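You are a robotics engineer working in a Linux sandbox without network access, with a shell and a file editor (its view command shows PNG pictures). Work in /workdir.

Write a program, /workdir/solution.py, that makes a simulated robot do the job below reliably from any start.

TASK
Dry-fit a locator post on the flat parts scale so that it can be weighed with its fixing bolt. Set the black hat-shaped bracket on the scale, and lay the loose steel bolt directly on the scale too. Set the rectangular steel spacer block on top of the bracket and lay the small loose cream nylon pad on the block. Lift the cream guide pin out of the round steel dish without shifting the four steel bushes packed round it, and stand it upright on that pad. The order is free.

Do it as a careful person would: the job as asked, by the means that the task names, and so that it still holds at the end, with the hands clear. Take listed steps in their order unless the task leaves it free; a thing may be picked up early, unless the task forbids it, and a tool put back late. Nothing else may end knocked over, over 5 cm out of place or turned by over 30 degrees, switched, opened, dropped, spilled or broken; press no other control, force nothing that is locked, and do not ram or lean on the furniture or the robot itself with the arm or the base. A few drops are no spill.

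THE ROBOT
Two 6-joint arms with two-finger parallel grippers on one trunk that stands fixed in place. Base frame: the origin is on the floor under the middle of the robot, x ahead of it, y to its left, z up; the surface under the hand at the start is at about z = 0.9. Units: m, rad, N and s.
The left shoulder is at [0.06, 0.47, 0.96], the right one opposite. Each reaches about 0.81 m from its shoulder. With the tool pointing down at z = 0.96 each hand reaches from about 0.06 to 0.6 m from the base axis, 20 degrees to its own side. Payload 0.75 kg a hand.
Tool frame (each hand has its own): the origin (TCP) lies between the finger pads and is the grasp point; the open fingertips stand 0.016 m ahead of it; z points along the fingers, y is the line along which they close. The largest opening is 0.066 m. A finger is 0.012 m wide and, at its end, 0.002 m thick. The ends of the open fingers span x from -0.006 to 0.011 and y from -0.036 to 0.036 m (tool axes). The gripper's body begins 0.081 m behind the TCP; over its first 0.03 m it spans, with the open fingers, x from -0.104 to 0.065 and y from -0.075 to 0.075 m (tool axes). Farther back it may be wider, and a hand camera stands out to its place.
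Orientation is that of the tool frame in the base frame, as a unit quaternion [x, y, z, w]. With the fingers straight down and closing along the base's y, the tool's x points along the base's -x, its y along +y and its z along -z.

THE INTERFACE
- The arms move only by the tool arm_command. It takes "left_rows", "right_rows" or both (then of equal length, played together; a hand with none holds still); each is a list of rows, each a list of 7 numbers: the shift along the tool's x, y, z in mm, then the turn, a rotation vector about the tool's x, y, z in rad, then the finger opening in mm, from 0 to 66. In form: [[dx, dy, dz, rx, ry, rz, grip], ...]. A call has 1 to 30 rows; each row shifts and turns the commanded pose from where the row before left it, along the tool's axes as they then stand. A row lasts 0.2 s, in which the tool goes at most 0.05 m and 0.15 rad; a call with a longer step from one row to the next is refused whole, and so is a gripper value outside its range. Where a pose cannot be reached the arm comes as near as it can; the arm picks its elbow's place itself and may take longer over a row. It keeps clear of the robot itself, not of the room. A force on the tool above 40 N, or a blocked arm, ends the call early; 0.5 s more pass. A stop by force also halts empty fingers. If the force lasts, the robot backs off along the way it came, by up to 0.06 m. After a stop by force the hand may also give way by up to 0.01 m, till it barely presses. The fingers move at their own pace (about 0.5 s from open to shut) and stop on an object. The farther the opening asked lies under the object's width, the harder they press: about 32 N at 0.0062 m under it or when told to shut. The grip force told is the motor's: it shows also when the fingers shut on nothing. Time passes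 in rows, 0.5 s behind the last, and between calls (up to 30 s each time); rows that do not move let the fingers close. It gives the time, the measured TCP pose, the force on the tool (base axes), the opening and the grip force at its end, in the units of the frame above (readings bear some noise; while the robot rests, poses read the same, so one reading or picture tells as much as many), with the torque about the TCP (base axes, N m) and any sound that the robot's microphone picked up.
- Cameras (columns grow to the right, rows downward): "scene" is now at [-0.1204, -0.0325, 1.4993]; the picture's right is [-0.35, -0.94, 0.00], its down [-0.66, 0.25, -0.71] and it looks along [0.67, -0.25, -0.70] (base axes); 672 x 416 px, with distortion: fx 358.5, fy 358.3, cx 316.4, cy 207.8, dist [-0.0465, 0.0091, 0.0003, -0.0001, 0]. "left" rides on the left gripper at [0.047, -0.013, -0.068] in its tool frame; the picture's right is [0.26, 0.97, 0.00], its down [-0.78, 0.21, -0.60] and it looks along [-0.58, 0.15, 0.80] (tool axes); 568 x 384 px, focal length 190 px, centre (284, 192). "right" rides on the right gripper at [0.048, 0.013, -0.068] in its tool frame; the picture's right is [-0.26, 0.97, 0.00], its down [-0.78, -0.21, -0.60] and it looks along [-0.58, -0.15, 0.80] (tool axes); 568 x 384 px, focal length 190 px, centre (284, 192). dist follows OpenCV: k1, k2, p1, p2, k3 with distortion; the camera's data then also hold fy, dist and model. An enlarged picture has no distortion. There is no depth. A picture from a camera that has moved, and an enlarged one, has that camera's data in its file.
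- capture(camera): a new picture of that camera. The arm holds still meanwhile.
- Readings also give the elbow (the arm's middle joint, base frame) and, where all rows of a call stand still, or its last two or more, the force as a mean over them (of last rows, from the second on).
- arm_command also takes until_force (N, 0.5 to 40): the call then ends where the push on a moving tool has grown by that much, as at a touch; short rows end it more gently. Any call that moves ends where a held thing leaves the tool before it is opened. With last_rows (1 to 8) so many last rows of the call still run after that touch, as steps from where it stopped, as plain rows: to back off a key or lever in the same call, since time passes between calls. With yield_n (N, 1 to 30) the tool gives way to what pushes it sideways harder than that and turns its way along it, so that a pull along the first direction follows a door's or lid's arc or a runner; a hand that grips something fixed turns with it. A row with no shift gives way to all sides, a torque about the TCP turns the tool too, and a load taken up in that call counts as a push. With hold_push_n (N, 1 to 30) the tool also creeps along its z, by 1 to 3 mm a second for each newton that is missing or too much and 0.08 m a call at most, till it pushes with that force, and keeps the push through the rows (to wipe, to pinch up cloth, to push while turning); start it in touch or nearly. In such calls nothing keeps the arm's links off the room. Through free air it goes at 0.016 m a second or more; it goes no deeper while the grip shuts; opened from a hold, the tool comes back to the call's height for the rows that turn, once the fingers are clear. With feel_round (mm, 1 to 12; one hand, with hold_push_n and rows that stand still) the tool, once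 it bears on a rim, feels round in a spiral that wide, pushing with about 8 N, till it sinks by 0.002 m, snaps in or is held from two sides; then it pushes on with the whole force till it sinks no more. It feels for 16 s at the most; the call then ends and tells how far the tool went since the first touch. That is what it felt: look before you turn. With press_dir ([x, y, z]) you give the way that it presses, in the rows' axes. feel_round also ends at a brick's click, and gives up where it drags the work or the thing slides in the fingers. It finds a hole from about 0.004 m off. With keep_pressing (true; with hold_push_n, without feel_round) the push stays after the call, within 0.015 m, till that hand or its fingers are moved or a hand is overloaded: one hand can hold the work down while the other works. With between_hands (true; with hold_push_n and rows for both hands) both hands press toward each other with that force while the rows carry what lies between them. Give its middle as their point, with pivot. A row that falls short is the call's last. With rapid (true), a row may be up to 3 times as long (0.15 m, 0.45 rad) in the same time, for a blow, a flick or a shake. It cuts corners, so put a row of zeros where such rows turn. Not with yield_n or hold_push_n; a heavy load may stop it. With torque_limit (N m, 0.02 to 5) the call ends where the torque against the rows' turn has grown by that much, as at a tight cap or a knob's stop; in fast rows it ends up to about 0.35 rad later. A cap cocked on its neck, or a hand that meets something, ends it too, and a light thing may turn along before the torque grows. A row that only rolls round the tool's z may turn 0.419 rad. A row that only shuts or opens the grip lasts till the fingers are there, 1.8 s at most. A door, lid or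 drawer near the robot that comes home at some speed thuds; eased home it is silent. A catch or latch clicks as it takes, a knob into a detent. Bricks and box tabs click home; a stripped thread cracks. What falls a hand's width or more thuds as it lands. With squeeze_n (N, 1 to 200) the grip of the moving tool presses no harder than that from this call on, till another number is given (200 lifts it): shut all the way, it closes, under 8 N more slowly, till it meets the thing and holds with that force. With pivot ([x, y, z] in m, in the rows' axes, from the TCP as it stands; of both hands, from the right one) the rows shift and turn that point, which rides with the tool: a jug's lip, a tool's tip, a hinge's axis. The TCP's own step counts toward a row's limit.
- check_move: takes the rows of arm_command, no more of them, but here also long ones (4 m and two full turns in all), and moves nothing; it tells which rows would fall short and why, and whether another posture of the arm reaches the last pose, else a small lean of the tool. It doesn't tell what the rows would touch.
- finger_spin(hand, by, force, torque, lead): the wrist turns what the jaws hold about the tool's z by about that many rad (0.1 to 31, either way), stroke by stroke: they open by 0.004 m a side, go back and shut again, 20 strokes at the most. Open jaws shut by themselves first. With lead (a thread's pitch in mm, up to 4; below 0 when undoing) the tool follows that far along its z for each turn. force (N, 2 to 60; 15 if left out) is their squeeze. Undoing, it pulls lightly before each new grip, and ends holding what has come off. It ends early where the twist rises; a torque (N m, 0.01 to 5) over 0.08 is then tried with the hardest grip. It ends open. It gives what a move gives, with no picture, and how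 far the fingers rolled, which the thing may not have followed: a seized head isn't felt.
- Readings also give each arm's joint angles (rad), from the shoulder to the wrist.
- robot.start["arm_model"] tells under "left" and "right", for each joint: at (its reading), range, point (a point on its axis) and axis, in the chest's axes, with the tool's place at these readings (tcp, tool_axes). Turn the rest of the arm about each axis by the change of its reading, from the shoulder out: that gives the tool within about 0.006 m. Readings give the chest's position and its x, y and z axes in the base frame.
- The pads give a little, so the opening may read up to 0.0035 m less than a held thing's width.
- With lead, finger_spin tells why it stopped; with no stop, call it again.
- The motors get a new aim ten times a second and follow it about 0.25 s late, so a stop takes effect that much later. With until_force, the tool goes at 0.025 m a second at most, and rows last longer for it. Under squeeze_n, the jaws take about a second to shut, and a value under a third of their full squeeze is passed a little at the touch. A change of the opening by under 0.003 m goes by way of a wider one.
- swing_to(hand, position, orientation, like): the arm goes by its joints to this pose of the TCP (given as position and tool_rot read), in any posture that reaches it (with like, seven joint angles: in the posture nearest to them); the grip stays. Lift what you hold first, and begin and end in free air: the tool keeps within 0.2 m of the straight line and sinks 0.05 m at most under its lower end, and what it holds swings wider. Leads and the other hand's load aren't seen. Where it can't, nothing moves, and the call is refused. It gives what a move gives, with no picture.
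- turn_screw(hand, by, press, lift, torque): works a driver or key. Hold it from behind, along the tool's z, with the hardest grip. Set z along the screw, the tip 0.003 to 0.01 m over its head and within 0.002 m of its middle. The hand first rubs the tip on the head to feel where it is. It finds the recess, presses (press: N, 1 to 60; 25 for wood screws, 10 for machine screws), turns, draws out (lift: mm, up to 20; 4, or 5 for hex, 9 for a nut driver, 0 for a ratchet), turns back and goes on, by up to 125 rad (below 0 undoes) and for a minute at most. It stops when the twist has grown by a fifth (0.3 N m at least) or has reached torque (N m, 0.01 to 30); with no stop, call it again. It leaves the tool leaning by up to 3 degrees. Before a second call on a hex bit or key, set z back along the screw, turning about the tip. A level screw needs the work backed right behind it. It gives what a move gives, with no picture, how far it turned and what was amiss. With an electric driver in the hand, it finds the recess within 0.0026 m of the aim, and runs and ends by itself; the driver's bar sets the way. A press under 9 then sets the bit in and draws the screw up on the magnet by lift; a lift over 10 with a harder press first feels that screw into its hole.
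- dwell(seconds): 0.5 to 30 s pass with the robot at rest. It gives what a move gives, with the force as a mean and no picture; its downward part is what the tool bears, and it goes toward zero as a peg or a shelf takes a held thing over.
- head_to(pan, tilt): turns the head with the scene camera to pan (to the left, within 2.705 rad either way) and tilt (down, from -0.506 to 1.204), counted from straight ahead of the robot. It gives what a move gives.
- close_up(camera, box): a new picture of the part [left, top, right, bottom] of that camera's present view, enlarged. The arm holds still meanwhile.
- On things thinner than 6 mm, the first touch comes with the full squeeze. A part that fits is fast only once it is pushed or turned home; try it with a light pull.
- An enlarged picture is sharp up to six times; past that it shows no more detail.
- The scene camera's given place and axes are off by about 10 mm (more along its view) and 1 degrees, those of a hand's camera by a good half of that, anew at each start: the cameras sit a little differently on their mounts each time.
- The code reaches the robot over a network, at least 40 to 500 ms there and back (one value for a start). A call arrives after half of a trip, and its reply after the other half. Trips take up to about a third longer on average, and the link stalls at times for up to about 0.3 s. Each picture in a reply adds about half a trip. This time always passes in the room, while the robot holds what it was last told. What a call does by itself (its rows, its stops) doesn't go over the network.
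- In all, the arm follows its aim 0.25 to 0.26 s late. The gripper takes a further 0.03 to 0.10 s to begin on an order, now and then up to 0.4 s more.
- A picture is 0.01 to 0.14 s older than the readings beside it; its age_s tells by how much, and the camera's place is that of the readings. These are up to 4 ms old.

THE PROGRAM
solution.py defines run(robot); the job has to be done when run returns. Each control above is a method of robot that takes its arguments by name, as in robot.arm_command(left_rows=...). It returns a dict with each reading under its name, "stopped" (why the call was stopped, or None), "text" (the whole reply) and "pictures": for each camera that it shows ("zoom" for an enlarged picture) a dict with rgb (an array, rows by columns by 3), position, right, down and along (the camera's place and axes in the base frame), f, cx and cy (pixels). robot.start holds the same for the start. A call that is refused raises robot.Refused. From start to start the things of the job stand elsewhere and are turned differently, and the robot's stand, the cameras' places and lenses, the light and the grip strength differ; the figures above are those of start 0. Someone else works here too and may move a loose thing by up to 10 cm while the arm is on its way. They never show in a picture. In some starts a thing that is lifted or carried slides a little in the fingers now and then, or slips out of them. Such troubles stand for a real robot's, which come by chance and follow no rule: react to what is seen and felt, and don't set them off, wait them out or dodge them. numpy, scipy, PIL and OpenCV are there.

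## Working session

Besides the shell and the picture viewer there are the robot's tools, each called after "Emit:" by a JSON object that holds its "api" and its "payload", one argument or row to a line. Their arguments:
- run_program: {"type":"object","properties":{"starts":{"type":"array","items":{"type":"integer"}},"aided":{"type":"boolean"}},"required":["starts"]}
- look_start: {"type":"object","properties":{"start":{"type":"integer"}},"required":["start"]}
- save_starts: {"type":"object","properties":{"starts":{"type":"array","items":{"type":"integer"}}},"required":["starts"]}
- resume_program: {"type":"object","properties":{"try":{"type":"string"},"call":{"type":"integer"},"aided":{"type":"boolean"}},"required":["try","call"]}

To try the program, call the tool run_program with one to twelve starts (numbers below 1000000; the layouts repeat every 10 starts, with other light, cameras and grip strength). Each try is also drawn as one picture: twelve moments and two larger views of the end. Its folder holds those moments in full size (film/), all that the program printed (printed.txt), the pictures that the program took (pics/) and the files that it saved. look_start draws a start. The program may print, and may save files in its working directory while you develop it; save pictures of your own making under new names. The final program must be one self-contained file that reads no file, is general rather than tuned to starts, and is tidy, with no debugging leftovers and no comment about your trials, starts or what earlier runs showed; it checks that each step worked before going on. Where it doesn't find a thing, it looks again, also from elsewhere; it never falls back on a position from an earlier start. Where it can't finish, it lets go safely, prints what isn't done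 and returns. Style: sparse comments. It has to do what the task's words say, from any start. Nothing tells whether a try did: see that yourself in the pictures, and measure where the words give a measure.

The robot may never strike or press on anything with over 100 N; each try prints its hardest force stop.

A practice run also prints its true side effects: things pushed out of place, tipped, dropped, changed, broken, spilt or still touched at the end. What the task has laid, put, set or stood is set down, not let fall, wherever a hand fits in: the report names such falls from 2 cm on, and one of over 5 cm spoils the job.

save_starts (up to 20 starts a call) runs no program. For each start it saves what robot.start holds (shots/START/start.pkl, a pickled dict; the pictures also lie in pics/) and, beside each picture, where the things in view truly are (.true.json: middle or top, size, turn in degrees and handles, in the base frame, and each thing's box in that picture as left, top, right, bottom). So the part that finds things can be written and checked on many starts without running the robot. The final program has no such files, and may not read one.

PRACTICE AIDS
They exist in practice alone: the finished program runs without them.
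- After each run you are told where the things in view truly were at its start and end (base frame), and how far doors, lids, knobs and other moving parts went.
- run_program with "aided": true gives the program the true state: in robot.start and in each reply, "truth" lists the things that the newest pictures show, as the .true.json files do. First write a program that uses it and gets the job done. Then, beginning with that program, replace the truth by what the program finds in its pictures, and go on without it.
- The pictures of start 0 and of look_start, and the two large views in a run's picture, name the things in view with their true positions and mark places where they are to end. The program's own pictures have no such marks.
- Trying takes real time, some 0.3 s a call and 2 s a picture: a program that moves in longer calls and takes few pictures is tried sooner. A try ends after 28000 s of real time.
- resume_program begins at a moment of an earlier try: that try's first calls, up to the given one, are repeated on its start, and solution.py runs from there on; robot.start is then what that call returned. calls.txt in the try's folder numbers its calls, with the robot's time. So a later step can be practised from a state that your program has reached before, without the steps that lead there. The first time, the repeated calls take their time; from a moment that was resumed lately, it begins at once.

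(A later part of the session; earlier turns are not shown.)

View /workdir/view/a.png

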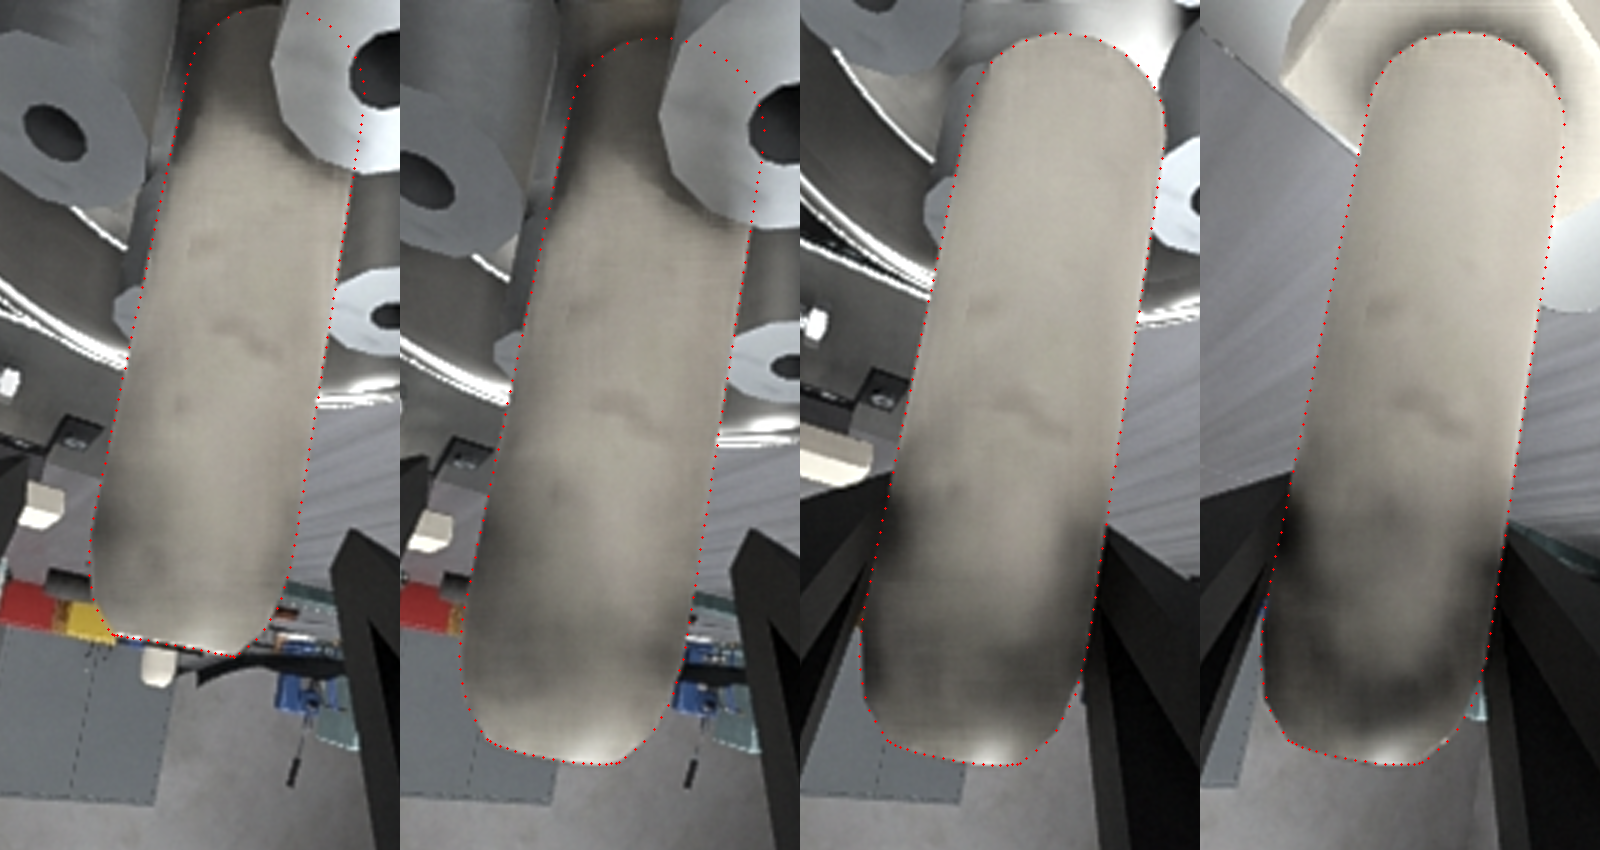

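```bash
cd /workdir; wc -l src/*.py dev/*.py; cat dev/build.sh
```

```text
   318 src/a_geometry.py
   269 src/b_vision.py
    54 src/c_filter.py
   115 src/d_arm.py
   170 src/e_world.py
    88 src/f_search.py
   193 src/g_plan.py
   160 src/h_job.py
    27 dev/e1.py
    35 dev/e2.py
    27 dev/e3.py
    18 dev/e4.py
    13 dev/e5.py
    18 dev/e6.py
    29 dev/fingers.py
    92 dev/hooks.py
    51 dev/lib0.py
    13 dev/load.py
    13 dev/mont.py
    28 dev/replay.py
    42 dev/shapes0.py
    16 dev/t1.py
    30 dev/t10.py
    25 dev/t11.py
     8 dev/t12.py
    29 dev/t13.py
    27 dev/t14.py
    15 dev/t15.py
    17 dev/t2.py
    26 dev/t3.py
    22 dev/t4.py
    29 dev/t5.py
    44 dev/t6.py
    18 dev/t7.py
    16 dev/t8.py
    23 dev/t9.py
   220 dev/v0.py
  2338 total
#!/bin/bash
cd /workdir; if [ "$1" = final ]; then cat src/*.py > solution.py; else cat src/*.py dev/hooks.py > solution.py; fi; python3 -m py_compile solution.py && wc -l solution.py
```

```bash
cd /workdir; cat src/a_geometry.py src/b_vision.py
```

```text
"""Dry-fit a locator post on the parts scale, and lay its bolt beside it.

Edge models of the things are fitted to the pictures. One Kalman filter holds the things' poses and
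the errors of the head camera and of both arms; the hands are steered by its estimate.
"""
import collections
import itertools

import cv2
import numpy as np
from scipy.spatial import ConvexHull
from scipy.spatial.transform import Rotation

BENCH = 0.9
WORKSPACE = np.array([(0.22, -0.7), (0.82, 0.5)])
UP = np.array([0.0, 0.0, 1.0])


class Trouble(Exception):
    """A step did not work."""


# ---------------------------------------------------------------- geometry

def norm(v):
    return np.linalg.norm(v, axis=-1)


def unit(v):
    return v / (norm(v)[..., None] + 1e-12)


def rot(x=0.0, y=0.0, z=0.0):
    return cv2.Rodrigues(np.array([x, y, z], float))[0]


def rotvec(R):
    return Rotation.from_matrix(R).as_rotvec()


def pose(p=(0, 0, 0), R=None):
    T = np.eye(4)
    T[:3, 3] = p
    if R is not None:
        T[:3, :3] = R
    return T


def inv(T):
    return pose(-T[:3, :3].T @ T[:3, 3], T[:3, :3].T)


def apply(T, points):
    return np.asarray(points, float) @ T[:3, :3].T + T[:3, 3]


def twist(v):
    return pose(v[:3], rot(*v[3:]))


def untwist(T):
    return np.r_[T[:3, 3], rotvec(T[:3, :3])]


def nudged(T, v):
    """T shifted, and turned about its own origin, in its parent's axes."""
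    return pose(T[:3, 3] + v[:3], rot(*v[3:]) @ T[:3, :3])


def shifted(T, d):
    return pose(T[:3, 3] + d, T[:3, :3])


def heading(v):
    return np.arctan2(v[1], v[0])


def tool_axes(yaw, pitch):
    """Fingers down, then leant by pitch so that they point towards yaw."""
    return rot(z=yaw) @ rot(y=np.pi - pitch)


def ring(radius, n, centre=(0, 0)):
    a = np.arange(n) * 2 * np.pi / n
    return np.c_[centre[0] + radius * np.cos(a), centre[1] + radius * np.sin(a)]


def rectangle(length, width, radius=0.0, centre=(0, 0)):
    corners = []
    for k, signs in enumerate(((1, 1), (-1, 1), (-1, -1), (1, -1))):
        middle = np.array(signs) * (length / 2 - radius, width / 2 - radius) + centre
        for a in np.linspace(k, k + 1, 6 if radius else 1) * np.pi / 2:
            corners.append(middle + radius * np.array([np.cos(a), np.sin(a)]))
    return np.array(corners)


def level(outline, z):
    return np.c_[outline, np.full(len(outline), z)]


def lattice(xs, ys, zs, step=1.0):
    """Points that fill a box; its corners alone if no step is given."""
    axes = [np.linspace(a, b, int(np.ceil(abs(b - a) / step)) + 1) for a, b in (xs, ys, zs)]
    return np.array(list(itertools.product(*axes)))


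# ---------------------------------------------------------------- shapes

class Shape:
    """Points along a body's edges, the convex solids that hide what is behind it, and its bounds."""

    def __init__(self, size=(0, 0, 0), rounding=0.0, step=0.002):
        self.half = np.array(size, float) / 2
        self.rounding = rounding
        self.step = step
        self.points, self.tangents, self.faces = np.zeros((0, 3)), np.zeros((0, 3)), np.zeros((0, 2, 3))
        self.smooth = np.zeros(0, bool)
        self.solids = []
        self.foot = None

    def edge(self, a, b, face1, face2, smooth=False):
        n = max(1, round(norm(b - a) / self.step))
        self.points = np.r_[self.points, a + np.outer((np.arange(n) + 0.5) / n, b - a)]
        self.tangents = np.r_[self.tangents, [unit(b - a)] * n]
        self.faces = np.r_[self.faces, [[face1, face2]] * n]
        self.smooth = np.r_[self.smooth, [smooth] * n]

    def solid(self, *corners):
        corners = np.vstack(corners)
        middle = corners.mean(0)
        planes = np.unique(ConvexHull(corners).equations.round(7), axis=0)
        self.solids.append((planes, middle, norm(corners - middle).max()))

    def prism(self, outline, z0, z1, axes=np.eye(3), ends=(0, 1), sides=True, solid=True):
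        rims = [level(outline, z) @ axes.T for z in (z0, z1)]
        walls = unit(np.cross(np.roll(rims[0], -1, 0) - rims[0], axes[:, 2]))
        for i in range(len(outline)):
            for end in ends:
                self.edge(rims[end][i - 1], rims[end][i], walls[i - 1], axes[:, 2] * (2 * end - 1))
            if sides:
                self.edge(rims[0][i], rims[1][i], walls[i - 1], walls[i], walls[i - 1] @ walls[i] > 0.8)
        if solid:
            self.solid(*rims)

    def turned(self, profile, n=48):
        rims = [level(ring(radius, n), z) for radius, z in profile]
        for low, high in zip(rims, rims[1:]):
            walls = unit(np.cross(np.roll(low, -1, 0) - low, high - low))
            for i in range(n):
                self.edge(low[i], high[i], walls[i - 1], walls[i], True)
                for rim, end, face in ((low, rims[0], -UP), (high, rims[-1], UP)):
                    if rim is end:
                        self.edge(rim[i - 1], rim[i], walls[i - 1], face)
        self.solid(*(rim[::3] for rim in rims))

    def marking(self, outline, z):
        corners = level(outline, z)
        for i in range(len(corners)):
            self.edge(corners[i - 1], corners[i], UP, UP)

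    def seen_from(self, eye):
        a, b = np.einsum("ij,ikj->ki", unit(eye - self.points), self.faces)
        k = np.flatnonzero(np.where(self.smooth, a * b <= 0, np.maximum(a, b) > 0.05))
        return k[~self.hides(eye, self.points[k], -0.0006)]

    def hides(self, eye, points, margin):
        hidden = np.zeros(len(points), bool)
        rays, lengths = unit(eye - points), norm(eye - points)
        for planes, middle, radius in self.solids:
            along = np.clip(((middle - points) * rays).sum(1), 0, lengths)
            k = np.flatnonzero(norm(points + along[:, None] * rays - middle) < radius + 2 * abs(margin))
            if len(k):
                rate = rays[k] @ planes[:, :3].T + 1e-12
                cut = (margin - points[k] @ planes[:, :3].T - planes[:, 3]) / rate
                enters = np.where(rate < 0, cut, 0).max(1).clip(0)
                leaves = np.minimum(np.where(rate > 0, cut, 9).min(1), lengths[k])
                hidden[k[enters < leaves]] = True
        return hidden

    def distance(self, points):
        """Signed distance from the bounds: a box with rounded upright edges, and its foot."""
        q = abs(points) - self.half + (self.rounding, self.rounding, 0)
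        side = norm(q[:, :2].clip(0)) + q[:, :2].max(1).clip(None, 0) - self.rounding
        gap = np.hypot(side.clip(0), q[:, 2].clip(0)) + np.maximum(side, q[:, 2]).clip(None, 0)
        return np.minimum(gap, self.foot.distance(points + self.half * UP)) if self.foot else gap

    def cloud(self):
        return lattice(*np.c_[-self.half, self.half], step=0.015)

    def depth(self, R):
        """How far the body reaches below its middle when it is turned by R."""
        flat = self.half - (self.rounding, self.rounding, 0)
        return abs(R[2]) @ flat + self.rounding * norm(R[2, :2])


def box_shape(size, bevel):
    shape = Shape(size)
    shape.prism(rectangle(size[0] - bevel, size[1] - bevel), 0.0007 - size[2] / 2, size[2] / 2 - 0.0007)
    return shape


def bracket_shape():
    shape = Shape((0.09, 0.044, 0.022))
    side = np.array([(0.0196, 0.0087), (0.0243, -0.011), (0.0452, -0.011),
                     (0.0452, -0.009), (0.0263, -0.009), (0.0216, 0.0107)])
    profile = np.r_[side, side[::-1] * (-1, 1)]
    axes = rot(x=np.pi / 2)
    shape.prism(profile, -0.022, 0.022, axes, solid=False)
    for piece in ((1, 2, 3, 4), (0, 1, 4, 5), (0, 5, 6, 11), (6, 7, 10, 11), (7, 8, 9, 10)):
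        shape.solid(*(level(profile[list(piece)], z) @ axes.T for z in (-0.022, 0.022)))
    for x in (-0.036, 0.036):
        shape.marking(ring(0.0064, 6, (x, 0)), -0.0047)
        shape.marking(ring(0.0027, 6, (x, 0)), -0.0047)
    return shape


def bolt_shape():
    """A hex bolt as it lies: the head towards -x, the tip sunk to the ground."""
    shape = Shape((0.057, 0.0194, 0.017))
    axes = rot(y=np.pi / 2 + 0.066) @ rot(z=np.pi / 2)
    shape.prism(ring(0.0097, 6, (0, -0.0013)), -0.028, -0.022, axes)
    shape.prism(ring(0.0048, 24, (0, -0.0013)), -0.022, 0.028, axes, ends=(1,))
    return shape


def pin_shape():
    shape = Shape((0.036, 0.036, 0.11), 0.018)
    shape.turned(PIN_PROFILE)
    shape.marking(ring(0.005, 12), 0.055)
    return shape


def post_shape():
    """One of the bench's fixed posts."""
    shape = Shape((0.039, 0.039, 0.16), 0.0195, step=0.003)
    shape.prism(ring(0.018, 32), -0.03, 0.062, ends=(0,))
    shape.prism(ring(0.018, 32), -0.068, -0.03, ends=())
    shape.prism(rectangle(0.03, 0.07), -0.08, -0.068)
    shape.marking(ring(0.011, 24), 0.08)
    shape.marking(ring(0.005, 12), 0.08)
    shape.foot = Shape((0.03, 0.07, 0.032))
    return shape


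def scale_shape():
    shape = Shape((0.22, 0.17, 0.018), 0.019, step=0.003)
    shape.prism(rectangle(0.218, 0.168, 0.019), -0.005, 0.0085, ends=(1,), sides=False)
    shape.marking(rectangle(0.024, 0.06, centre=(0.0872, 0)), 0.0085)
    shape.marking(ring(0.0096, 16, TARE), 0.0105)
    return shape


def dish_shape():
    shape = Shape((0.15, 0.15, 0.044), 0.075, step=0.003)
    shape.marking(ring(0.0747, 96), 0.0192)
    for centre in ring(0.038, 4):
        shape.prism(ring(0.016, 12, centre), -0.008, 0.022, ends=(1,), sides=False)
        shape.marking(ring(0.005, 12, centre), 0.022)
    return shape


def finger_shape(side):
    shape = Shape(step=0.001)
    tip = np.array([(0.0049, 0), (0.0049, 0.0017), (-0.0049, 0.0017), (-0.0049, 0)])
    root = np.array([(0.0211, 0.0053), (0.0172, 0.028), (-0.0172, 0.028), (-0.0263, 0.0059)])
    tip, root = level(tip * (1, side), 0.016), level(root * (1, side), -0.044)
    walls = unit(np.cross(np.roll(root, -1, 0) - root, root - tip))
    walls *= np.sign((walls * (root - root.mean(0))).sum(1))[:, None]
    for i, share in enumerate((0.95, 0.65, 0.95, 0.95)):
        shape.edge(tip[i], tip[i] + (root[i] - tip[i]) * share, walls[i - 1], walls[i], True)
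        shape.edge(tip[i], tip[(i + 1) % 4], walls[i], UP, True)
    return shape


def finger_points(side, sections):
    return np.array([(x, side * y, z) for z, back, front, inner, outer in sections
                     for x in (-back, (front - back) / 2, front) for y in (inner, outer)])


def finger_screen(side):
    shape = Shape()
    shape.solid(finger_points(side, WEDGE))
    shape.solid(finger_points(side, KNUCKLE))
    return shape


def boxes_screen(boxes):
    shape = Shape()
    for box in boxes:
        shape.solid(lattice(*box))
    return shape


TARE = (0.0857, 0.0548)
PAN_MIDDLE, PAN_HALF = np.array([-0.018, 0.0]), np.array([0.07, 0.073])
PIN_PROFILE = ((0.018, -0.055), (0.018, 0.037), (0.0171, 0.0445), (0.0148, 0.0505), (0.011, 0.055))
PIN_SEAT = 0.014
WIDEST = 0.066

# Finger sections: z, reach to -x and to +x, inner and outer y.
WEDGE = np.linspace((0.016, 0.005, 0.005, 0.0, 0.0017), (-0.044, 0.026, 0.0225, 0.005, 0.0285), 9)
KNUCKLE = np.array([(-0.030, 0.021, 0.018, 0.004, 0.023), (-0.042, 0.026, 0.027, 0.005, 0.032),
                    (-0.052, 0.030, 0.028, 0.005, 0.033), (-0.068, 0.030, 0.024, 0.006, 0.033),
                    (-0.085, 0.030, 0.020, 0.006, 0.033)])
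# The rail, the camera, the mount opposite it and the wrist, in the tool's axes.
PALM = [((-0.03, 0.03), (-0.076, 0.076), (-0.112, -0.074)), ((0.036, 0.065), (-0.025, 0.025), (-0.09, -0.072)),
        ((-0.106, -0.03), (-0.025, 0.025), (-0.158, -0.092)), ((-0.032, 0.032), (-0.04, 0.04), (-0.225, -0.112))]
FOREARM = [((-0.3, 0.02), (-0.035, 0.035), (-0.04, 0.04))]

SIDES = (-1, 1)
FINGER_EDGES = [finger_shape(side) for side in SIDES]
FINGER_SCREENS = [finger_screen(side) for side in SIDES]
FINGER_CLOUDS = [finger_points(side, np.r_[WEDGE, KNUCKLE]) for side in SIDES]
PALM_SCREEN, FOREARM_SCREEN = boxes_screen(PALM), boxes_screen(FOREARM)
PALM_CLOUD = np.vstack([lattice(*box, step=0.03) for box in PALM])
FOREARM_CLOUD = lattice(*FOREARM[0], step=0.04)


# ---------------------------------------------------------------- pictures

class View:
    """A picture with its lens, and the edges in it."""

    BINS = 12

    def __init__(self, picture, arm=None):
        self.arm = arm
        self.rgb = picture["rgb"]
        self.height, self.width = self.rgb.shape[:2]
        u, _, v = np.linalg.svd(np.array([picture["right"], picture["down"], picture["along"]]).T)
        self.told = pose(picture["position"], u @ v)
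        self.focal = np.array([picture["f"], picture.get("fy", picture["f"])])
        self.centre = np.array([picture["cx"], picture["cy"]]) - 0.5
        self.dist = picture.get("dist")
        self.image = cv2.GaussianBlur(self.rgb.astype(np.float32), (0, 0), 0.7) + 20
        self.oriented = None
        self.fields, self.plans = {}, {}

    def pixels(self, points):
        q = points[..., :2] / np.maximum(points[..., 2:], 1e-3)
        if self.dist is not None:
            r2 = (q * q).sum(-1, keepdims=True).clip(0, 3)
            q = q * (1 + self.dist[0] * r2 + self.dist[1] * r2 * r2)
        return q * self.focal + self.centre

    def shows(self, points):
        u = self.pixels(points)
        return (points[..., 2] > 0.01) & (u > 3).all(-1) & (u < (self.width - 4, self.height - 4)).all(-1)

    def ground(self, camera, u, z):
        """Where the rays through the pixels u meet the level z; far off where they don't."""
        rays = level((np.atleast_2d(u) - self.centre) / self.focal, 1.0) @ camera[:3, :3].T
        return camera[:3, 3] + rays * ((camera[2, 3] - z) / np.maximum(-rays[:, 2:], 1e-3))

    def from_above(self, camera, z, size):
        """The bench as seen from the same place looking straight down, and the part that truly shows."""
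        if (z, size) not in self.plans:
            corners = self.ground(camera, lattice((0, self.width), (0, self.height), (0, 0), 1e4)[:, :2], z)[:, :2]
            low, high = np.maximum(corners.min(0), WORKSPACE[0] - 0.15), np.minimum(corners.max(0), WORKSPACE[1] + 0.15)
            if (high - low < 0.1).any():
                return None, None
            x, y = np.mgrid[high[0]:low[0]:-size, high[1]:low[1]:-size]
            points = apply(inv(camera), np.dstack([x, y, np.full_like(x, z)]))
            rgb = cv2.remap(self.rgb, self.pixels(points).astype(np.float32), None, cv2.INTER_LINEAR,
                            borderMode=cv2.BORDER_REPLICATE)
            cy, cx = (high - camera[:2, 3]) / size + 0.5
            plan = View(dict(rgb=rgb, position=camera[:3, 3], right=(0, -1, 0), down=(-1, 0, 0), along=(0, 0, -1),
                             f=(camera[2, 3] - z) / size, cx=cx, cy=cy))
            self.plans = {(z, size): (plan, self.shows(points))}
        return self.plans[z, size]

    def field(self, slack):
        """For each direction, how much more of an edge lies within slack pixels than round about."""
        if self.oriented is None:
            gx, gy = (cv2.Sobel(np.log(self.image), cv2.CV_32F, *d, scale=0.25) for d in ((1, 0), (0, 1)))
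            xx, yy, xy = (gx * gx).mean(2), (gy * gy).mean(2), (gx * gy).mean(2)
            strength = (np.sqrt(xx + yy) - 0.02).clip(0)
            strength /= strength + 0.06
            angle = np.arctan2(2 * xy, xx - yy)
            along = [0.5 + 0.5 * np.cos(angle - b * 2 * np.pi / self.BINS) for b in range(self.BINS)]
            self.oriented = [strength * cv2.pow(share, 8) for share in along]
        if slack not in self.fields:
            disk = cv2.getStructuringElement(cv2.MORPH_ELLIPSE, (2 * slack + 1,) * 2)
            maps = [cv2.GaussianBlur(cv2.dilate(m, disk), (0, 0), 0.6 * slack) for m in self.oriented]
            maps = np.array([m - 0.7 * cv2.blur(m, (8 * slack + 17,) * 2) for m in maps])
            maps[:, [0, -1]] = maps[:, :, [0, -1]] = 0
            self.fields[slack] = maps
        return self.fields[slack]

    def bins(self, normals):
        return np.round(np.arctan2(normals[:, 1], normals[:, 0]) * self.BINS / np.pi).astype(int) % self.BINS

    def response(self, slack, u, normals):
        columns = (u[..., 0] + 0.5).clip(0, self.width - 1).astype(int)
        rows = (u[..., 1] + 0.5).clip(0, self.height - 1).astype(int)
        return self.field(slack).take((self.bins(normals) * self.height + rows) * self.width + columns)

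    def edges(self, u, normals, reach):
        """The offset to the best edge along each normal, and a weight that is zero where there is none."""
        steps = np.arange(-np.ceil(reach) - 2, np.ceil(reach) + 3)
        profile = 0
        for aside in (-1.5, 0, 1.5):
            line = (u + aside * normals[:, ::-1] * (1, -1))[:, None] + steps[:, None] * normals[:, None]
            profile += cv2.remap(self.image, line.astype(np.float32), None, cv2.INTER_LINEAR,
                                 borderMode=cv2.BORDER_REPLICATE) / 3
        slope = np.sqrt(((profile[:, 2:] - profile[:, :-2]) ** 2).mean(2))
        a, b, c, steps = slope[:, :-2], slope[:, 1:-1], slope[:, 2:], steps[2:-2]
        contrast = b / profile[:, 2:-2].mean(2)
        contrast[(b < a) | (b <= c) | (contrast < 0.03)] = 0
        best = np.arange(len(u)), (contrast / (contrast + 0.12) * np.exp(-1.4 * (steps / reach) ** 2)).argmax(1)
        a, b, c, contrast = a[best], b[best], c[best], contrast[best]
        fraction = np.clip(0.5 * (a - c) / np.minimum(a - 2 * b + c, -1e-6), -0.5, 0.5)
        return steps[best[1]] + fraction, contrast / (contrast + 0.06)


class Outline:
    """The edge points of one body that a view shows, and how they move with the body's own twist."""

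    def __init__(self, view, shape, seen, screens=()):
        self.seen = seen
        k = shape.seen_from(inv(seen)[:3, 3])
        k = k[view.shows(apply(seen, shape.points[k]))]
        for screen, S, margin in screens:
            k = k[~screen.hides(inv(S)[:3, 3], apply(inv(S) @ seen, shape.points[k]), margin)]
        self.points = shape.points[k]
        at = apply(seen, self.points)
        self.pixels = view.pixels(at)
        along = view.pixels(at + 1e-5 * shape.tangents[k] @ seen[:3, :3].T) - self.pixels
        self.lengths = np.minimum(norm(along) / 1e-5 * shape.step, 8)
        self.normals = unit(along)[:, ::-1] * (1, -1)
        self.zoom = view.focal[0] / at[:, 2]
        across = self.normals * self.zoom[:, None]
        pull = np.c_[across, -(across * at[:, :2]).sum(1) / at[:, 2]] @ seen[:3, :3]
        self.slopes = np.c_[pull, np.cross(self.points, pull)]
        self.length = self.lengths.sum()

    def sample(self, most):
        """Indices spread evenly over the outline's length."""
        marks = np.linspace(0, self.length, int(np.clip(self.length / 6, 6, most)) + 2)[1:-1]
        return np.searchsorted(np.cumsum(self.lengths), marks)


class Fit:
    """Fits bodies to a view's edges. layout(dx) gives their poses in the camera's frame, screens are what
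    else may hide them, and root is a square root of the covariance that dx has beforehand."""

    SHORTEST = 25

    def __init__(self, view, shapes, layout, root, screens=()):
        self.view, self.shapes, self.layout, self.root, self.screens = view, shapes, layout, root, list(screens)
        self.z = np.zeros(root.shape[1])
        self.information = np.eye(len(self.z))
        self.linearise()
        self.seek()
        for reach in (5, 4, 3, 2, 2):
            self.refine(reach)
        self.shift = root @ self.z
        self.outlines = self.project()
        self.agreement = np.array([self.agrees(outline) for outline in self.outlines])

    def linearise(self):
        dx = self.root @ self.z
        back = np.linalg.inv(self.layout(dx))
        change = np.array([back @ self.layout(dx + step) for step in 1e-6 * np.eye(len(dx))]) / 1e-6
        self.rates = change[:, :, (0, 1, 2, 2, 0, 1), (3, 3, 3, 1, 2, 0)].transpose(1, 2, 0) @ self.root

    def project(self):
        bodies = [(shape, T, 0.0005) for shape, T in zip(self.shapes, self.layout(self.root @ self.z))]
        return [Outline(self.view, shape, T, bodies[:i] + bodies[i + 1:] + self.screens)
                for i, (shape, T, _) in enumerate(bodies)]

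    def usable(self):
        return [(o, rate) for o, rate in zip(self.project(), self.rates) if o.length > self.SHORTEST]

    def seek(self, count=2000, keep=40):
        """A random search along the directions that move the outlines by more than a few pixels."""
        moves = [o.slopes @ rate / np.sqrt(len(o.points)) for o, rate in self.usable()]
        if not moves:
            return
        _, spread, directions = np.linalg.svd(np.vstack(moves), full_matrices=False)
        if spread[0] < 3.5:
            return
        directions = directions[spread > 0.8][:10]
        random = np.random.default_rng(0)
        trials = 1.3 * random.normal(size=(count, len(directions)))
        trials[0] = 0
        for slack in [s for s in (12, 8, 4) for _ in range(2) if s < 1.5 * spread[0]] + [2, 2, 2]:
            scores, used = 0.0, 0
            for outline, rate in self.usable():
                k = outline.sample(70)
                moved = (trials @ directions - self.z) @ rate.T
                points = outline.points[k] + moved[:, None, :3] + np.cross(moved[:, None, 3:], outline.points[k])
                u = self.view.pixels(apply(outline.seen, points))
                scores, used = scores + self.view.response(slack, u, outline.normals[k]).sum(1), used + len(k)
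            best = trials[np.argsort(0.004 * (trials ** 2).sum(1) - scores / max(used, 1))[:keep]]
            self.z = best[0] @ directions
            a, b, c = best[random.integers(0, keep, (3, count))]
            trials = a + 0.5 * (b - c) + 0.025 * slack * random.normal(size=a.shape) * random.random((count, 1))
            trials[:keep] = best
        self.linearise()

    def refine(self, reach):
        parts = []
        for outline, rate in self.usable():
            offsets, weights = self.view.edges(outline.pixels, outline.normals, reach + 0.0005 * outline.zoom.mean())
            # Neighbouring points err alike, so a whole outline counts as a few dozen at the most.
            weights *= outline.lengths / max(12, outline.length / 40)
            parts.append((outline.slopes @ rate, offsets, weights, np.hypot(0.6, 0.0004 * outline.zoom)))
        if not parts:
            return
        slopes, offsets, weights, noise = map(np.concatenate, zip(*parts))
        step = np.zeros(len(self.z))
        for share in (1.0, 0.6, 0.4, 0.3):
            width = np.maximum(share * reach, 1.5 * noise)
            w = weights / (1 + ((offsets - slopes @ step) / width) ** 2) ** 2 * (1.5 / width) ** 2
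            self.information = np.eye(len(step)) + slopes.T @ (slopes * w[:, None])
            step = np.linalg.solve(self.information, slopes.T @ (w * offsets) - self.z)
        self.z = self.z + step

    def agrees(self, outline):
        """The share of an outline that lies on edges of its own direction; nan if too little shows."""
        if outline.length <= self.SHORTEST:
            return np.nan
        slack = 1 + 0.0006 * outline.zoom
        aside = outline.normals[:, ::-1] * (2, -2)
        (a, wa), (b, wb) = (self.view.edges(outline.pixels + s * aside, outline.normals, slack.mean() + 1)
                            for s in SIDES)
        found = (abs(a + b) < 2 * slack) & (abs(a - b) < 1.2) & (wa > 0) & (wb > 0)
        return found @ outline.lengths / outline.length

    def covariance(self):
        return self.root @ np.linalg.solve(self.information, self.root.T)


def sweep(view, camera, shape, turns, floor, wanted):
    """Slide the shape over the level floor in each of its turns; gives the best (score, pose) pairs."""
    tall = shape.depth(turns[0])
    size = np.clip(norm(shape.half[:2]) / 40, 0.00125, 0.0025)
    plan, shown = view.from_above(camera, floor + tall, size)
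    if plan is None:
        return []
    rows, columns = np.mgrid[:plan.height:2, :plan.width:2]
    spots = plan.ground(plan.told, np.c_[columns.ravel(), rows.ravel()], floor + tall)
    allowed = wanted(spots).reshape(rows.shape) & shown[::2, ::2]
    spots = spots.reshape(*rows.shape, 3)
    cell = int(np.clip(0.0028 * plan.focal[0] / tall, 6, 80))
    margin = 2 * cell
    field = np.pad(plan.field(2), ((0, 0), (margin, margin), (margin, margin)))
    windows = np.lib.stride_tricks.sliding_window_view(field, (margin, margin), (1, 2))[..., ::2, ::2]
    scores, best = np.zeros(rows.shape, np.float32), np.zeros(rows.shape, int)
    for i, j in itertools.product(range(0, len(rows), cell), range(0, len(rows[0]), cell)):
        part = np.s_[i:i + cell, j:j + cell]
        if not allowed[part].any():
            continue
        down, right = np.argwhere(allowed[part]).mean(0).astype(int)
        for n, R in enumerate(turns):
            outline = Outline(plan, shape, inv(plan.told) @ pose(spots[part][down, right], R))
            if outline.length > 2 * Fit.SHORTEST:
                k = outline.sample(60)
                u, v = (outline.pixels[k].round().astype(int) + margin - (2 * right, 2 * down)).T
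                score = windows[plan.bins(outline.normals[k]), v, u].mean(0)[:len(rows) - i, :len(rows[0]) - j]
                best[part][score > scores[part]] = n
                scores[part] = np.maximum(scores[part], score * allowed[part])
    peaks = np.argwhere((scores == cv2.dilate(scores, np.ones((13, 13)))) & (scores > 0.15))
    hits = [(scores[i, j], pose(spots[i, j], turns[best[i, j]])) for i, j in peaks]
    return sorted(hits, key=lambda hit: -hit[0])[:8]


def tinted_spot(view, camera, shape, wanted):
    """Where on the bench a clear, greenish body stands out most: (score, pose)."""
    tint = np.log(cv2.GaussianBlur(view.image, (0, 0), 3)) @ (-0.7, 1.0, -0.3)
    spots = lattice(*WORKSPACE.T, (BENCH + shape.half[2],) * 2, 0.007)
    spots = spots[wanted(spots) & view.shows(apply(inv(camera), spots))]
    hull = np.r_[level(ring(0.048, 16), -shape.half[2]), level(ring(0.06, 16), shape.half[2])]
    best = (-1, None)
    for spot in spots:
        u = view.pixels(apply(inv(camera), hull + spot))
        u = cv2.convexHull(u.astype(np.float32))[:, 0]
        u = np.vstack([u + share * (np.roll(u, 1, 0) - u) for share in (0, 0.3, 0.6)])
        u = (u + np.multiply.outer(SIDES, 6 * unit(u - u.mean(0)))).astype(int)
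        inside, outside = tint[u[..., 1].clip(0, view.height - 1), u[..., 0].clip(0, view.width - 1)]
        score = (inside - outside).clip(-0.015, 0.015).mean()
        if score > best[0]:
            best = (score, pose(spot))
    return best
```

```bash
cd /workdir; cat src/c_filter.py src/d_arm.py src/e_world.py
```

```text
# ---------------------------------------------------------------- filter

class Filter:
    """Named vectors and poses with one joint covariance; dx stands for a change of them all."""

    def __init__(self):
        self.values, self.slots, self.P = {}, {}, np.zeros((0, 0))

    def get(self, name, dx=None):
        value = self.values[name]
        if dx is None:
            return value
        return nudged(value, dx[self.slots[name]]) if value.ndim == 2 else value + dx[self.slots[name]]

    def put(self, name, value, sigma):
        if name not in self.slots:
            self.slots[name] = slice(len(self.P), len(self.P) + len(sigma))
            self.P = np.pad(self.P, (0, len(sigma)))
        self.values[name] = np.array(value, float)
        self.fade(name, 0.0, sigma)

    def fade(self, name, keep, sigma):
        slot = self.slots[name]
        self.P[slot] *= keep
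        self.P[:, slot] *= keep
        self.P[slot, slot] += np.diag(np.square(sigma))

    def derive(self, name, function, sigma):
        """Replace a pose by function(dx), keeping how it depends on all the rest."""
        if name not in self.slots:
            self.put(name, np.eye(4), np.zeros(6))
        change = np.eye(len(self.P))
        T = function(0 * change[0])
        moved = np.array([function(step) for step in 1e-6 * change])
        turned = moved[:, :3, :3] @ T[:3, :3].T
        change[self.slots[name]] = np.c_[moved[:, :3, 3] - T[:3, 3], turned[:, (2, 0, 1), (1, 2, 0)]].T / 1e-6
        self.P = change @ self.P @ change.T
        self.values[name] = T
        self.fade(name, 1.0, sigma)

    def root(self):
        variances, axes = np.linalg.eigh(self.P)
        return (axes * np.sqrt(variances.clip(0)))[:, variances > 1e-12]

    def accept(self, dx, P):
        self.values = {name: self.get(name, dx) for name in self.values}
        self.P = P

    def copy(self):
        other = Filter()
        other.values, other.slots, other.P = dict(self.values), dict(self.slots), self.P.copy()
        return other


# ---------------------------------------------------------------- arms

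UPPER_ARM, LOWER_ARM, HAND = 0.3059, 0.3, 0.2
LONGEST = 0.6
JOINT_RANGE = np.array([(-3.0, -1.7, 0.2, -2.6, 0.22, -2.85), (3.0, 1.15, 2.9, 2.6, 2.1, 2.85)])


class Arm:
    """One arm as its motors tell it: kinematics, and moves that allow for the joints' friction."""

    def __init__(self, robot, side):
        self.robot, self.side = robot, side
        self.shoulder = np.array(robot.start["chest position"]) + (0.06, 0.47 if side == "left" else -0.47, 0)
        self.note(robot.start)
        self.told_eye = inv(self.pose(self.q)) @ View(robot.start["pictures"][side]).told
        self.eye = self.told_eye
        self.aim = None
        self.grip = WIDEST
        self.bias = np.zeros((2, 6))

    def forearm(self, q):
        upper = 1.375 - q[1]
        lower = upper - q[2] + 0.196
        reach = UPPER_ARM * np.cos(upper) + LOWER_ARM * np.cos(lower)
        rise = UPPER_ARM * np.sin(upper) + LOWER_ARM * np.sin(lower)
        return pose(self.shoulder + (reach * np.cos(q[0]), reach * np.sin(q[0]), rise), rot(z=q[0]) @ rot(y=-lower))

    def pose(self, q):
        T = self.forearm(q)
        R = T[:3, :3] @ rot(x=q[3]) @ rot(y=q[4]) @ rot(x=q[5]) @ rot(y=np.pi / 2)
        return pose(T[:3, 3] + HAND * R[:, 2], R)

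    def wrist(self, T):
        return T[..., :3, 3] - HAND * T[..., :3, 2] - self.shoulder

    def joints(self, T):
        x, y, z = np.moveaxis(self.wrist(T), -1, 0)
        span, turn, rise = np.sqrt(x * x + y * y + z * z), np.arctan2(y, x), np.arctan2(z, np.hypot(x, y))
        upper, lower = (rise + sign * np.arccos(((a * a + span * span - b * b) / (2 * a * span)).clip(-1, 1))
                        for sign, a, b in ((1, UPPER_ARM, LOWER_ARM), (-1, LOWER_ARM, UPPER_ARM)))
        ahead = np.stack([np.cos(turn) * np.cos(lower), np.sin(turn) * np.cos(lower), np.sin(lower)], -1)
        left = np.stack([-np.sin(turn), np.cos(turn), 0 * turn], -1)
        M = np.stack([ahead, left, np.cross(ahead, left)], -2) @ T[..., :3, :3]
        return np.stack([turn, 1.375 - upper, upper - lower + 0.196, np.arctan2(M[..., 1, 2], -M[..., 2, 2]),
                         np.arccos(M[..., 0, 2].clip(-1, 1)), np.arctan2(M[..., 0, 1], -M[..., 0, 0])], -1)

    def strain(self, T):
        """A cost that grows towards the limits of reach and is infinite past them."""
        q, span = self.joints(T), norm(self.wrist(T))
        excess = ((span - 0.56) / 0.03, (0.27 - span) / 0.06, (0.7 - q[..., 4]) / 0.35, (q[..., 4] - 1.8) / 0.3,
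                  (abs(q[..., 3]) - 0.8) / 0.8, (abs(q[..., 5]) - 1.4) / 1.2)
        inside = (span < LONGEST) & (span > 0.17) & ((q > JOINT_RANGE[0]) & (q < JOINT_RANGE[1])).all(-1)
        return np.where(inside, (np.clip(excess, 0, None) ** 2).sum(0), np.inf)

    def note(self, reply):
        R = Rotation.from_quat(reply[self.side + "_tool_rot"]).as_matrix()
        self.q = self.joints(pose(reply[self.side + "_position"], R))
        self.opening = reply[self.side + "_opening"]

    def call(self, control, **arguments):
        try:
            reply = getattr(self.robot, control)(**arguments)
        except self.robot.Refused as refusal:
            raise Trouble(f"the {self.side} arm refused: {refusal}")
        self.note(reply)
        if reply["stopped"]:
            self.aim = None
            raise Trouble(f"the {self.side} arm stopped: {reply['stopped']}")

    def play(self, steps, **options):
        rows = [[*map(float, np.r_[1000 * T[:3, 3], rotvec(T[:3, :3]), 1000 * self.grip])] for T in steps]
        for i in range(0, len(rows), 30):
            self.call("arm_command", **{self.side + "_rows": rows[i:i + 30]}, **options)

    def swing(self, T):
        """The one move to an absolute pose; after it the commanded pose is known again."""
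        self.call("swing_to", hand=self.side, position=T[:3, 3].tolist(),
                  orientation=Rotation.from_matrix(T[:3, :3]).as_quat().tolist())
        self.aim = self.joints(T)

    def fingers(self, opening, squeeze=200):
        self.grip = opening
        self.play([np.eye(4)] * 2, squeeze_n=squeeze)

    def lag(self, q, way):
        """How far the command must lead the joints when they turn the given way."""
        out = norm(self.forearm(q)[:2, 3] - self.shoulder[:2]) - 0.3
        middle = np.array([0, -0.001 - 0.1 * out, -0.004, 0, 0, 0])
        friction = np.array([0.003, 0.012 + 0.039 * out, 0.01, 0.005, 0.005, 0.005])
        return middle + way * friction + np.where(way > 0, *self.bias)

    def drive(self, path, pace, free=True):
        """Go through the joint angles of path at pace metres a row."""
        aims, at, way = [self.aim], self.q, np.zeros(6)
        for q in path:
            moves = abs(q - at) > 0.001
            way = np.where(moves, np.sign(q - at), way)
            aims += [np.where(moves, end + self.lag(end, way), aims[-1]) for end in (at, q)]
            at = np.where(moves, q, at)
        poses = [self.pose(aim) for aim in aims]
        steps = [inv(a) @ b for a, b in zip(poses, poses[1:])]
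        lengths = np.array([max(norm(T[:3, 3]) / pace, norm(rotvec(T[:3, :3])) / 0.085) for T in steps])
        # Taking up a joint's slack moves nothing, so it need not be slow.
        lengths[::2] *= min(1.0, pace / 0.015)
        marks = np.r_[0, np.cumsum(lengths + 1e-9)]
        t = np.linspace(0, 1, int(1.1 * marks[-1]) + 3)
        t = marks[-1] * (t - 0.4 * np.sin(2 * np.pi * t) / (2 * np.pi))
        poses = [self.pose(aim) for aim in np.transpose([np.interp(t, marks, joint) for joint in np.transpose(aims)])]
        self.play([inv(a) @ b for a, b in zip(poses, poses[1:])])
        self.aim = aims[-1]
        if free:
            miss = 0.6 * (at - self.q).clip(-0.015, 0.015)
            self.bias = (self.bias + miss * np.array([way > 0, way < 0])).clip(-0.025, 0.025)


# ---------------------------------------------------------------- the estimate of the scene

SHAPES = dict(scale=scale_shape(), dish=dish_shape(), pin=pin_shape(), post=post_shape(), bracket=bracket_shape(),
              pad=box_shape((0.046, 0.06, 0.014), 0.0003), block=box_shape((0.04, 0.03, 0.016), 0.001),
              bolt=bolt_shape(), jug=Shape((0.226, 0.226, 0.145), 0.113))

HEAD_ERROR = np.array([0.008, 0.008, 0.012, 0.014, 0.014, 0.014])
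MOUNT_ERROR = np.array([0.0035, 0.0035, 0.008, 0.006, 0.006, 0.006])
# Six joint offsets, a twist of the tool and the height of the bench.
ARM_ERROR = np.r_[np.radians([0.8, 1.3, 1.8, 2.5, 1.8, 5.0]), [0.002] * 3, [0.008] * 3, 0.003]
SHAKE = np.array([0.0009] * 3 + [0.005] * 3)
SEEN, SURE = 0.42, 0.5


def lying_flat(shift, turn):
    return np.array([shift, shift, 0.0002, 0.002, 0.002, turn])


class World:
    """Where the things and the hands truly are, as far as the pictures have shown it."""

    def __init__(self, robot):
        self.robot = robot
        self.arms = [Arm(robot, side) for side in ("right", "left")]
        self.head = View(robot.start["pictures"]["scene"])
        self.holders = {}
        self.looked_from = {}
        self.state = Filter()
        self.state.put("head", np.zeros(6), HEAD_ERROR)
        for arm in self.arms:
            self.state.put(arm, np.zeros(13), ARM_ERROR)
            self.state.put((arm, "shake"), np.zeros(6), SHAKE)

    def __contains__(self, name):
        return name in self.holders

    def held(self, arm):
        return next((name for name, holder in self.holders.items() if holder is arm), None)

    def loose(self):
        return [name for name, holder in self.holders.items() if holder is None]

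    def place(self, name, dx=None):
        T, arm = self.state.get(name, dx), self.holders[name]
        return T if arm is None else self.tool(arm, dx) @ T

    def top(self, name):
        T = self.place(name)
        return T[2, 3] + SHAPES[name].depth(T[:3, :3])

    def bottom(self, name):
        return 2 * self.place(name)[2, 3] - self.top(name)

    def tool(self, arm, dx=None):
        error = self.state.get(arm, dx)
        T = arm.pose(arm.q + error[:6]) @ twist(error[6:12] + self.state.get((arm, "shake"), dx))
        return shifted(T, error[12] * UP)

    def goal(self, arm, T):
        """The joint readings at which the tool truly stands at T."""
        error = self.state.get(arm)
        T = shifted(T, -error[12] * UP) @ inv(twist(error[6:12] + self.state.get((arm, "shake"))))
        return arm.joints(T) - error[:6]

    def camera(self, view, dx=None):
        return view.told @ twist(self.state.get("head", dx)) if view.arm is None else self.tool(view.arm, dx) @ view.arm.eye

    def screens(self, view):
        back, found = inv(self.camera(view)), []
        for arm in self.arms:
            T = self.tool(arm)
            margin = 0.0015 if arm is view.arm else 0.012
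            found += [(shape, back @ T @ pose((0, side * arm.opening / 2, 0)), margin)
                      for shape, side in zip(FINGER_SCREENS, SIDES)]
            if arm is not view.arm:
                found += [(PALM_SCREEN, back @ T, margin), (FOREARM_SCREEN, back @ arm.forearm(arm.joints(T)), margin)]
        return found

    def turn_head(self, pan, tilt):
        self.robot.head_to(pan=pan, tilt=tilt)
        self.head = View(self.robot.capture(camera="scene")["pictures"]["scene"])

    def head_view(self, point, spread):
        """An enlarged view of the point; spread is the tangent of half its width."""
        size = np.array([self.head.width, self.head.height])
        half = size * spread * self.head.focal[0] / size[0]
        middle = self.head.pixels(apply(inv(self.camera(self.head)), point)).clip(half, size - half)
        box = np.r_[middle - half, middle + half].round().astype(int).tolist()
        return View(self.robot.close_up(camera="scene", box=box)["pictures"]["zoom"])

    def hand_view(self, arm):
        view = View(self.robot.capture(camera=arm.side)["pictures"][arm.side], arm)
        T = view.told @ inv(arm.told_eye)
        arm.q = arm.joints(T)
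        step = inv(self.looked_from.get(arm, T)) @ T
        keep = np.exp(-(norm(step[:3, 3]) + 0.2 * norm(rotvec(step[:3, :3])) + 0.005) / 0.12)
        self.state.values[arm, "shake"] = keep * self.state.get((arm, "shake"))
        self.state.fade((arm, "shake"), keep, SHAKE * np.sqrt(1 - keep * keep))
        self.looked_from[arm] = T
        return view

    def fit_eye(self, view):
        """Find how the hand's camera sits, from the outlines of the open fingers."""
        arm = view.arm
        fingers = np.array([pose((0, side * arm.opening / 2, 0)) for side in SIDES])
        fit = Fit(view, FINGER_EDGES, lambda dx: inv(arm.told_eye @ twist(dx)) @ fingers, np.diag(MOUNT_ERROR))
        if not (fit.agreement > 0.55).all():
            return False
        arm.eye = arm.told_eye @ twist(fit.shift)
        return True

    def observe(self, view, names=None, least=SEEN):
        """Fit the known things to a view and take in what agrees; gives each one's agreement."""
        back, screens, agreement = inv(self.camera(view)), self.screens(view), {}
        near = [name for name in self.holders if name != "jug"
                and view.shows(apply(back @ self.place(name), SHAPES[name].points)).any()]
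        names = [name for name in near if names is None or name in names]
        while names:
            def layout(dx):
                return inv(self.camera(view, dx)) @ np.array([self.place(name, dx) for name in names])

            others = [(SHAPES[name], back @ self.place(name), 0.002) for name in near if name not in names]
            fit = Fit(view, [SHAPES[name] for name in names], layout, self.state.root(), screens + others)
            agreement.update((name, a) for name, a in zip(names, fit.agreement) if not np.isnan(a))
            if not (fit.agreement < least).any():
                self.state.accept(fit.shift, fit.covariance())
                break
            names.pop(np.nanargmin(fit.agreement))
        return agreement

    def loosen(self, name, sigma):
        self.state.fade(name, 1.0, sigma)

    def suppose(self, name, view, T, sigma):
        """Enter a thing that a view seems to show at T; its place errs as the view's camera does."""
        seen = apply(inv(self.camera(view)), T[:3, 3])

        def along_ray(dx):
            camera = self.camera(view, dx)
            ray = camera[:3, :3] @ seen
            return pose(camera[:3, 3] + ray * (T[2, 3] - camera[2, 3]) / ray[2], T[:3, :3])

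        self.state.derive(name, along_ray, sigma)
        self.holders[name] = None

    def forget(self, name):
        self.holders.pop(name, None)

    def take(self, arm, name, sigma):
        """The fingers have shut on the thing and centred it between them."""
        def in_hand(dx):
            T = inv(self.tool(arm, dx)) @ self.place(name, dx)
            return shifted(T, (0, -T[1, 3], 0))

        self.state.derive(name, in_hand, sigma)
        self.holders[name] = arm

    def set_down(self, name, rest, sigma):
        """The thing has come to lie with the height and tilt of rest, under where it was held."""
        held = self.place(name)

        def settled(dx):
            T = self.place(name, dx)
            turn = rotvec(T[:3, :3] @ held[:3, :3].T)[2]
            return pose((*T[:2, 3], rest[2, 3]), rot(z=turn) @ rest[:3, :3])

        self.state.derive(name, settled, sigma)
        self.holders[name] = None
```

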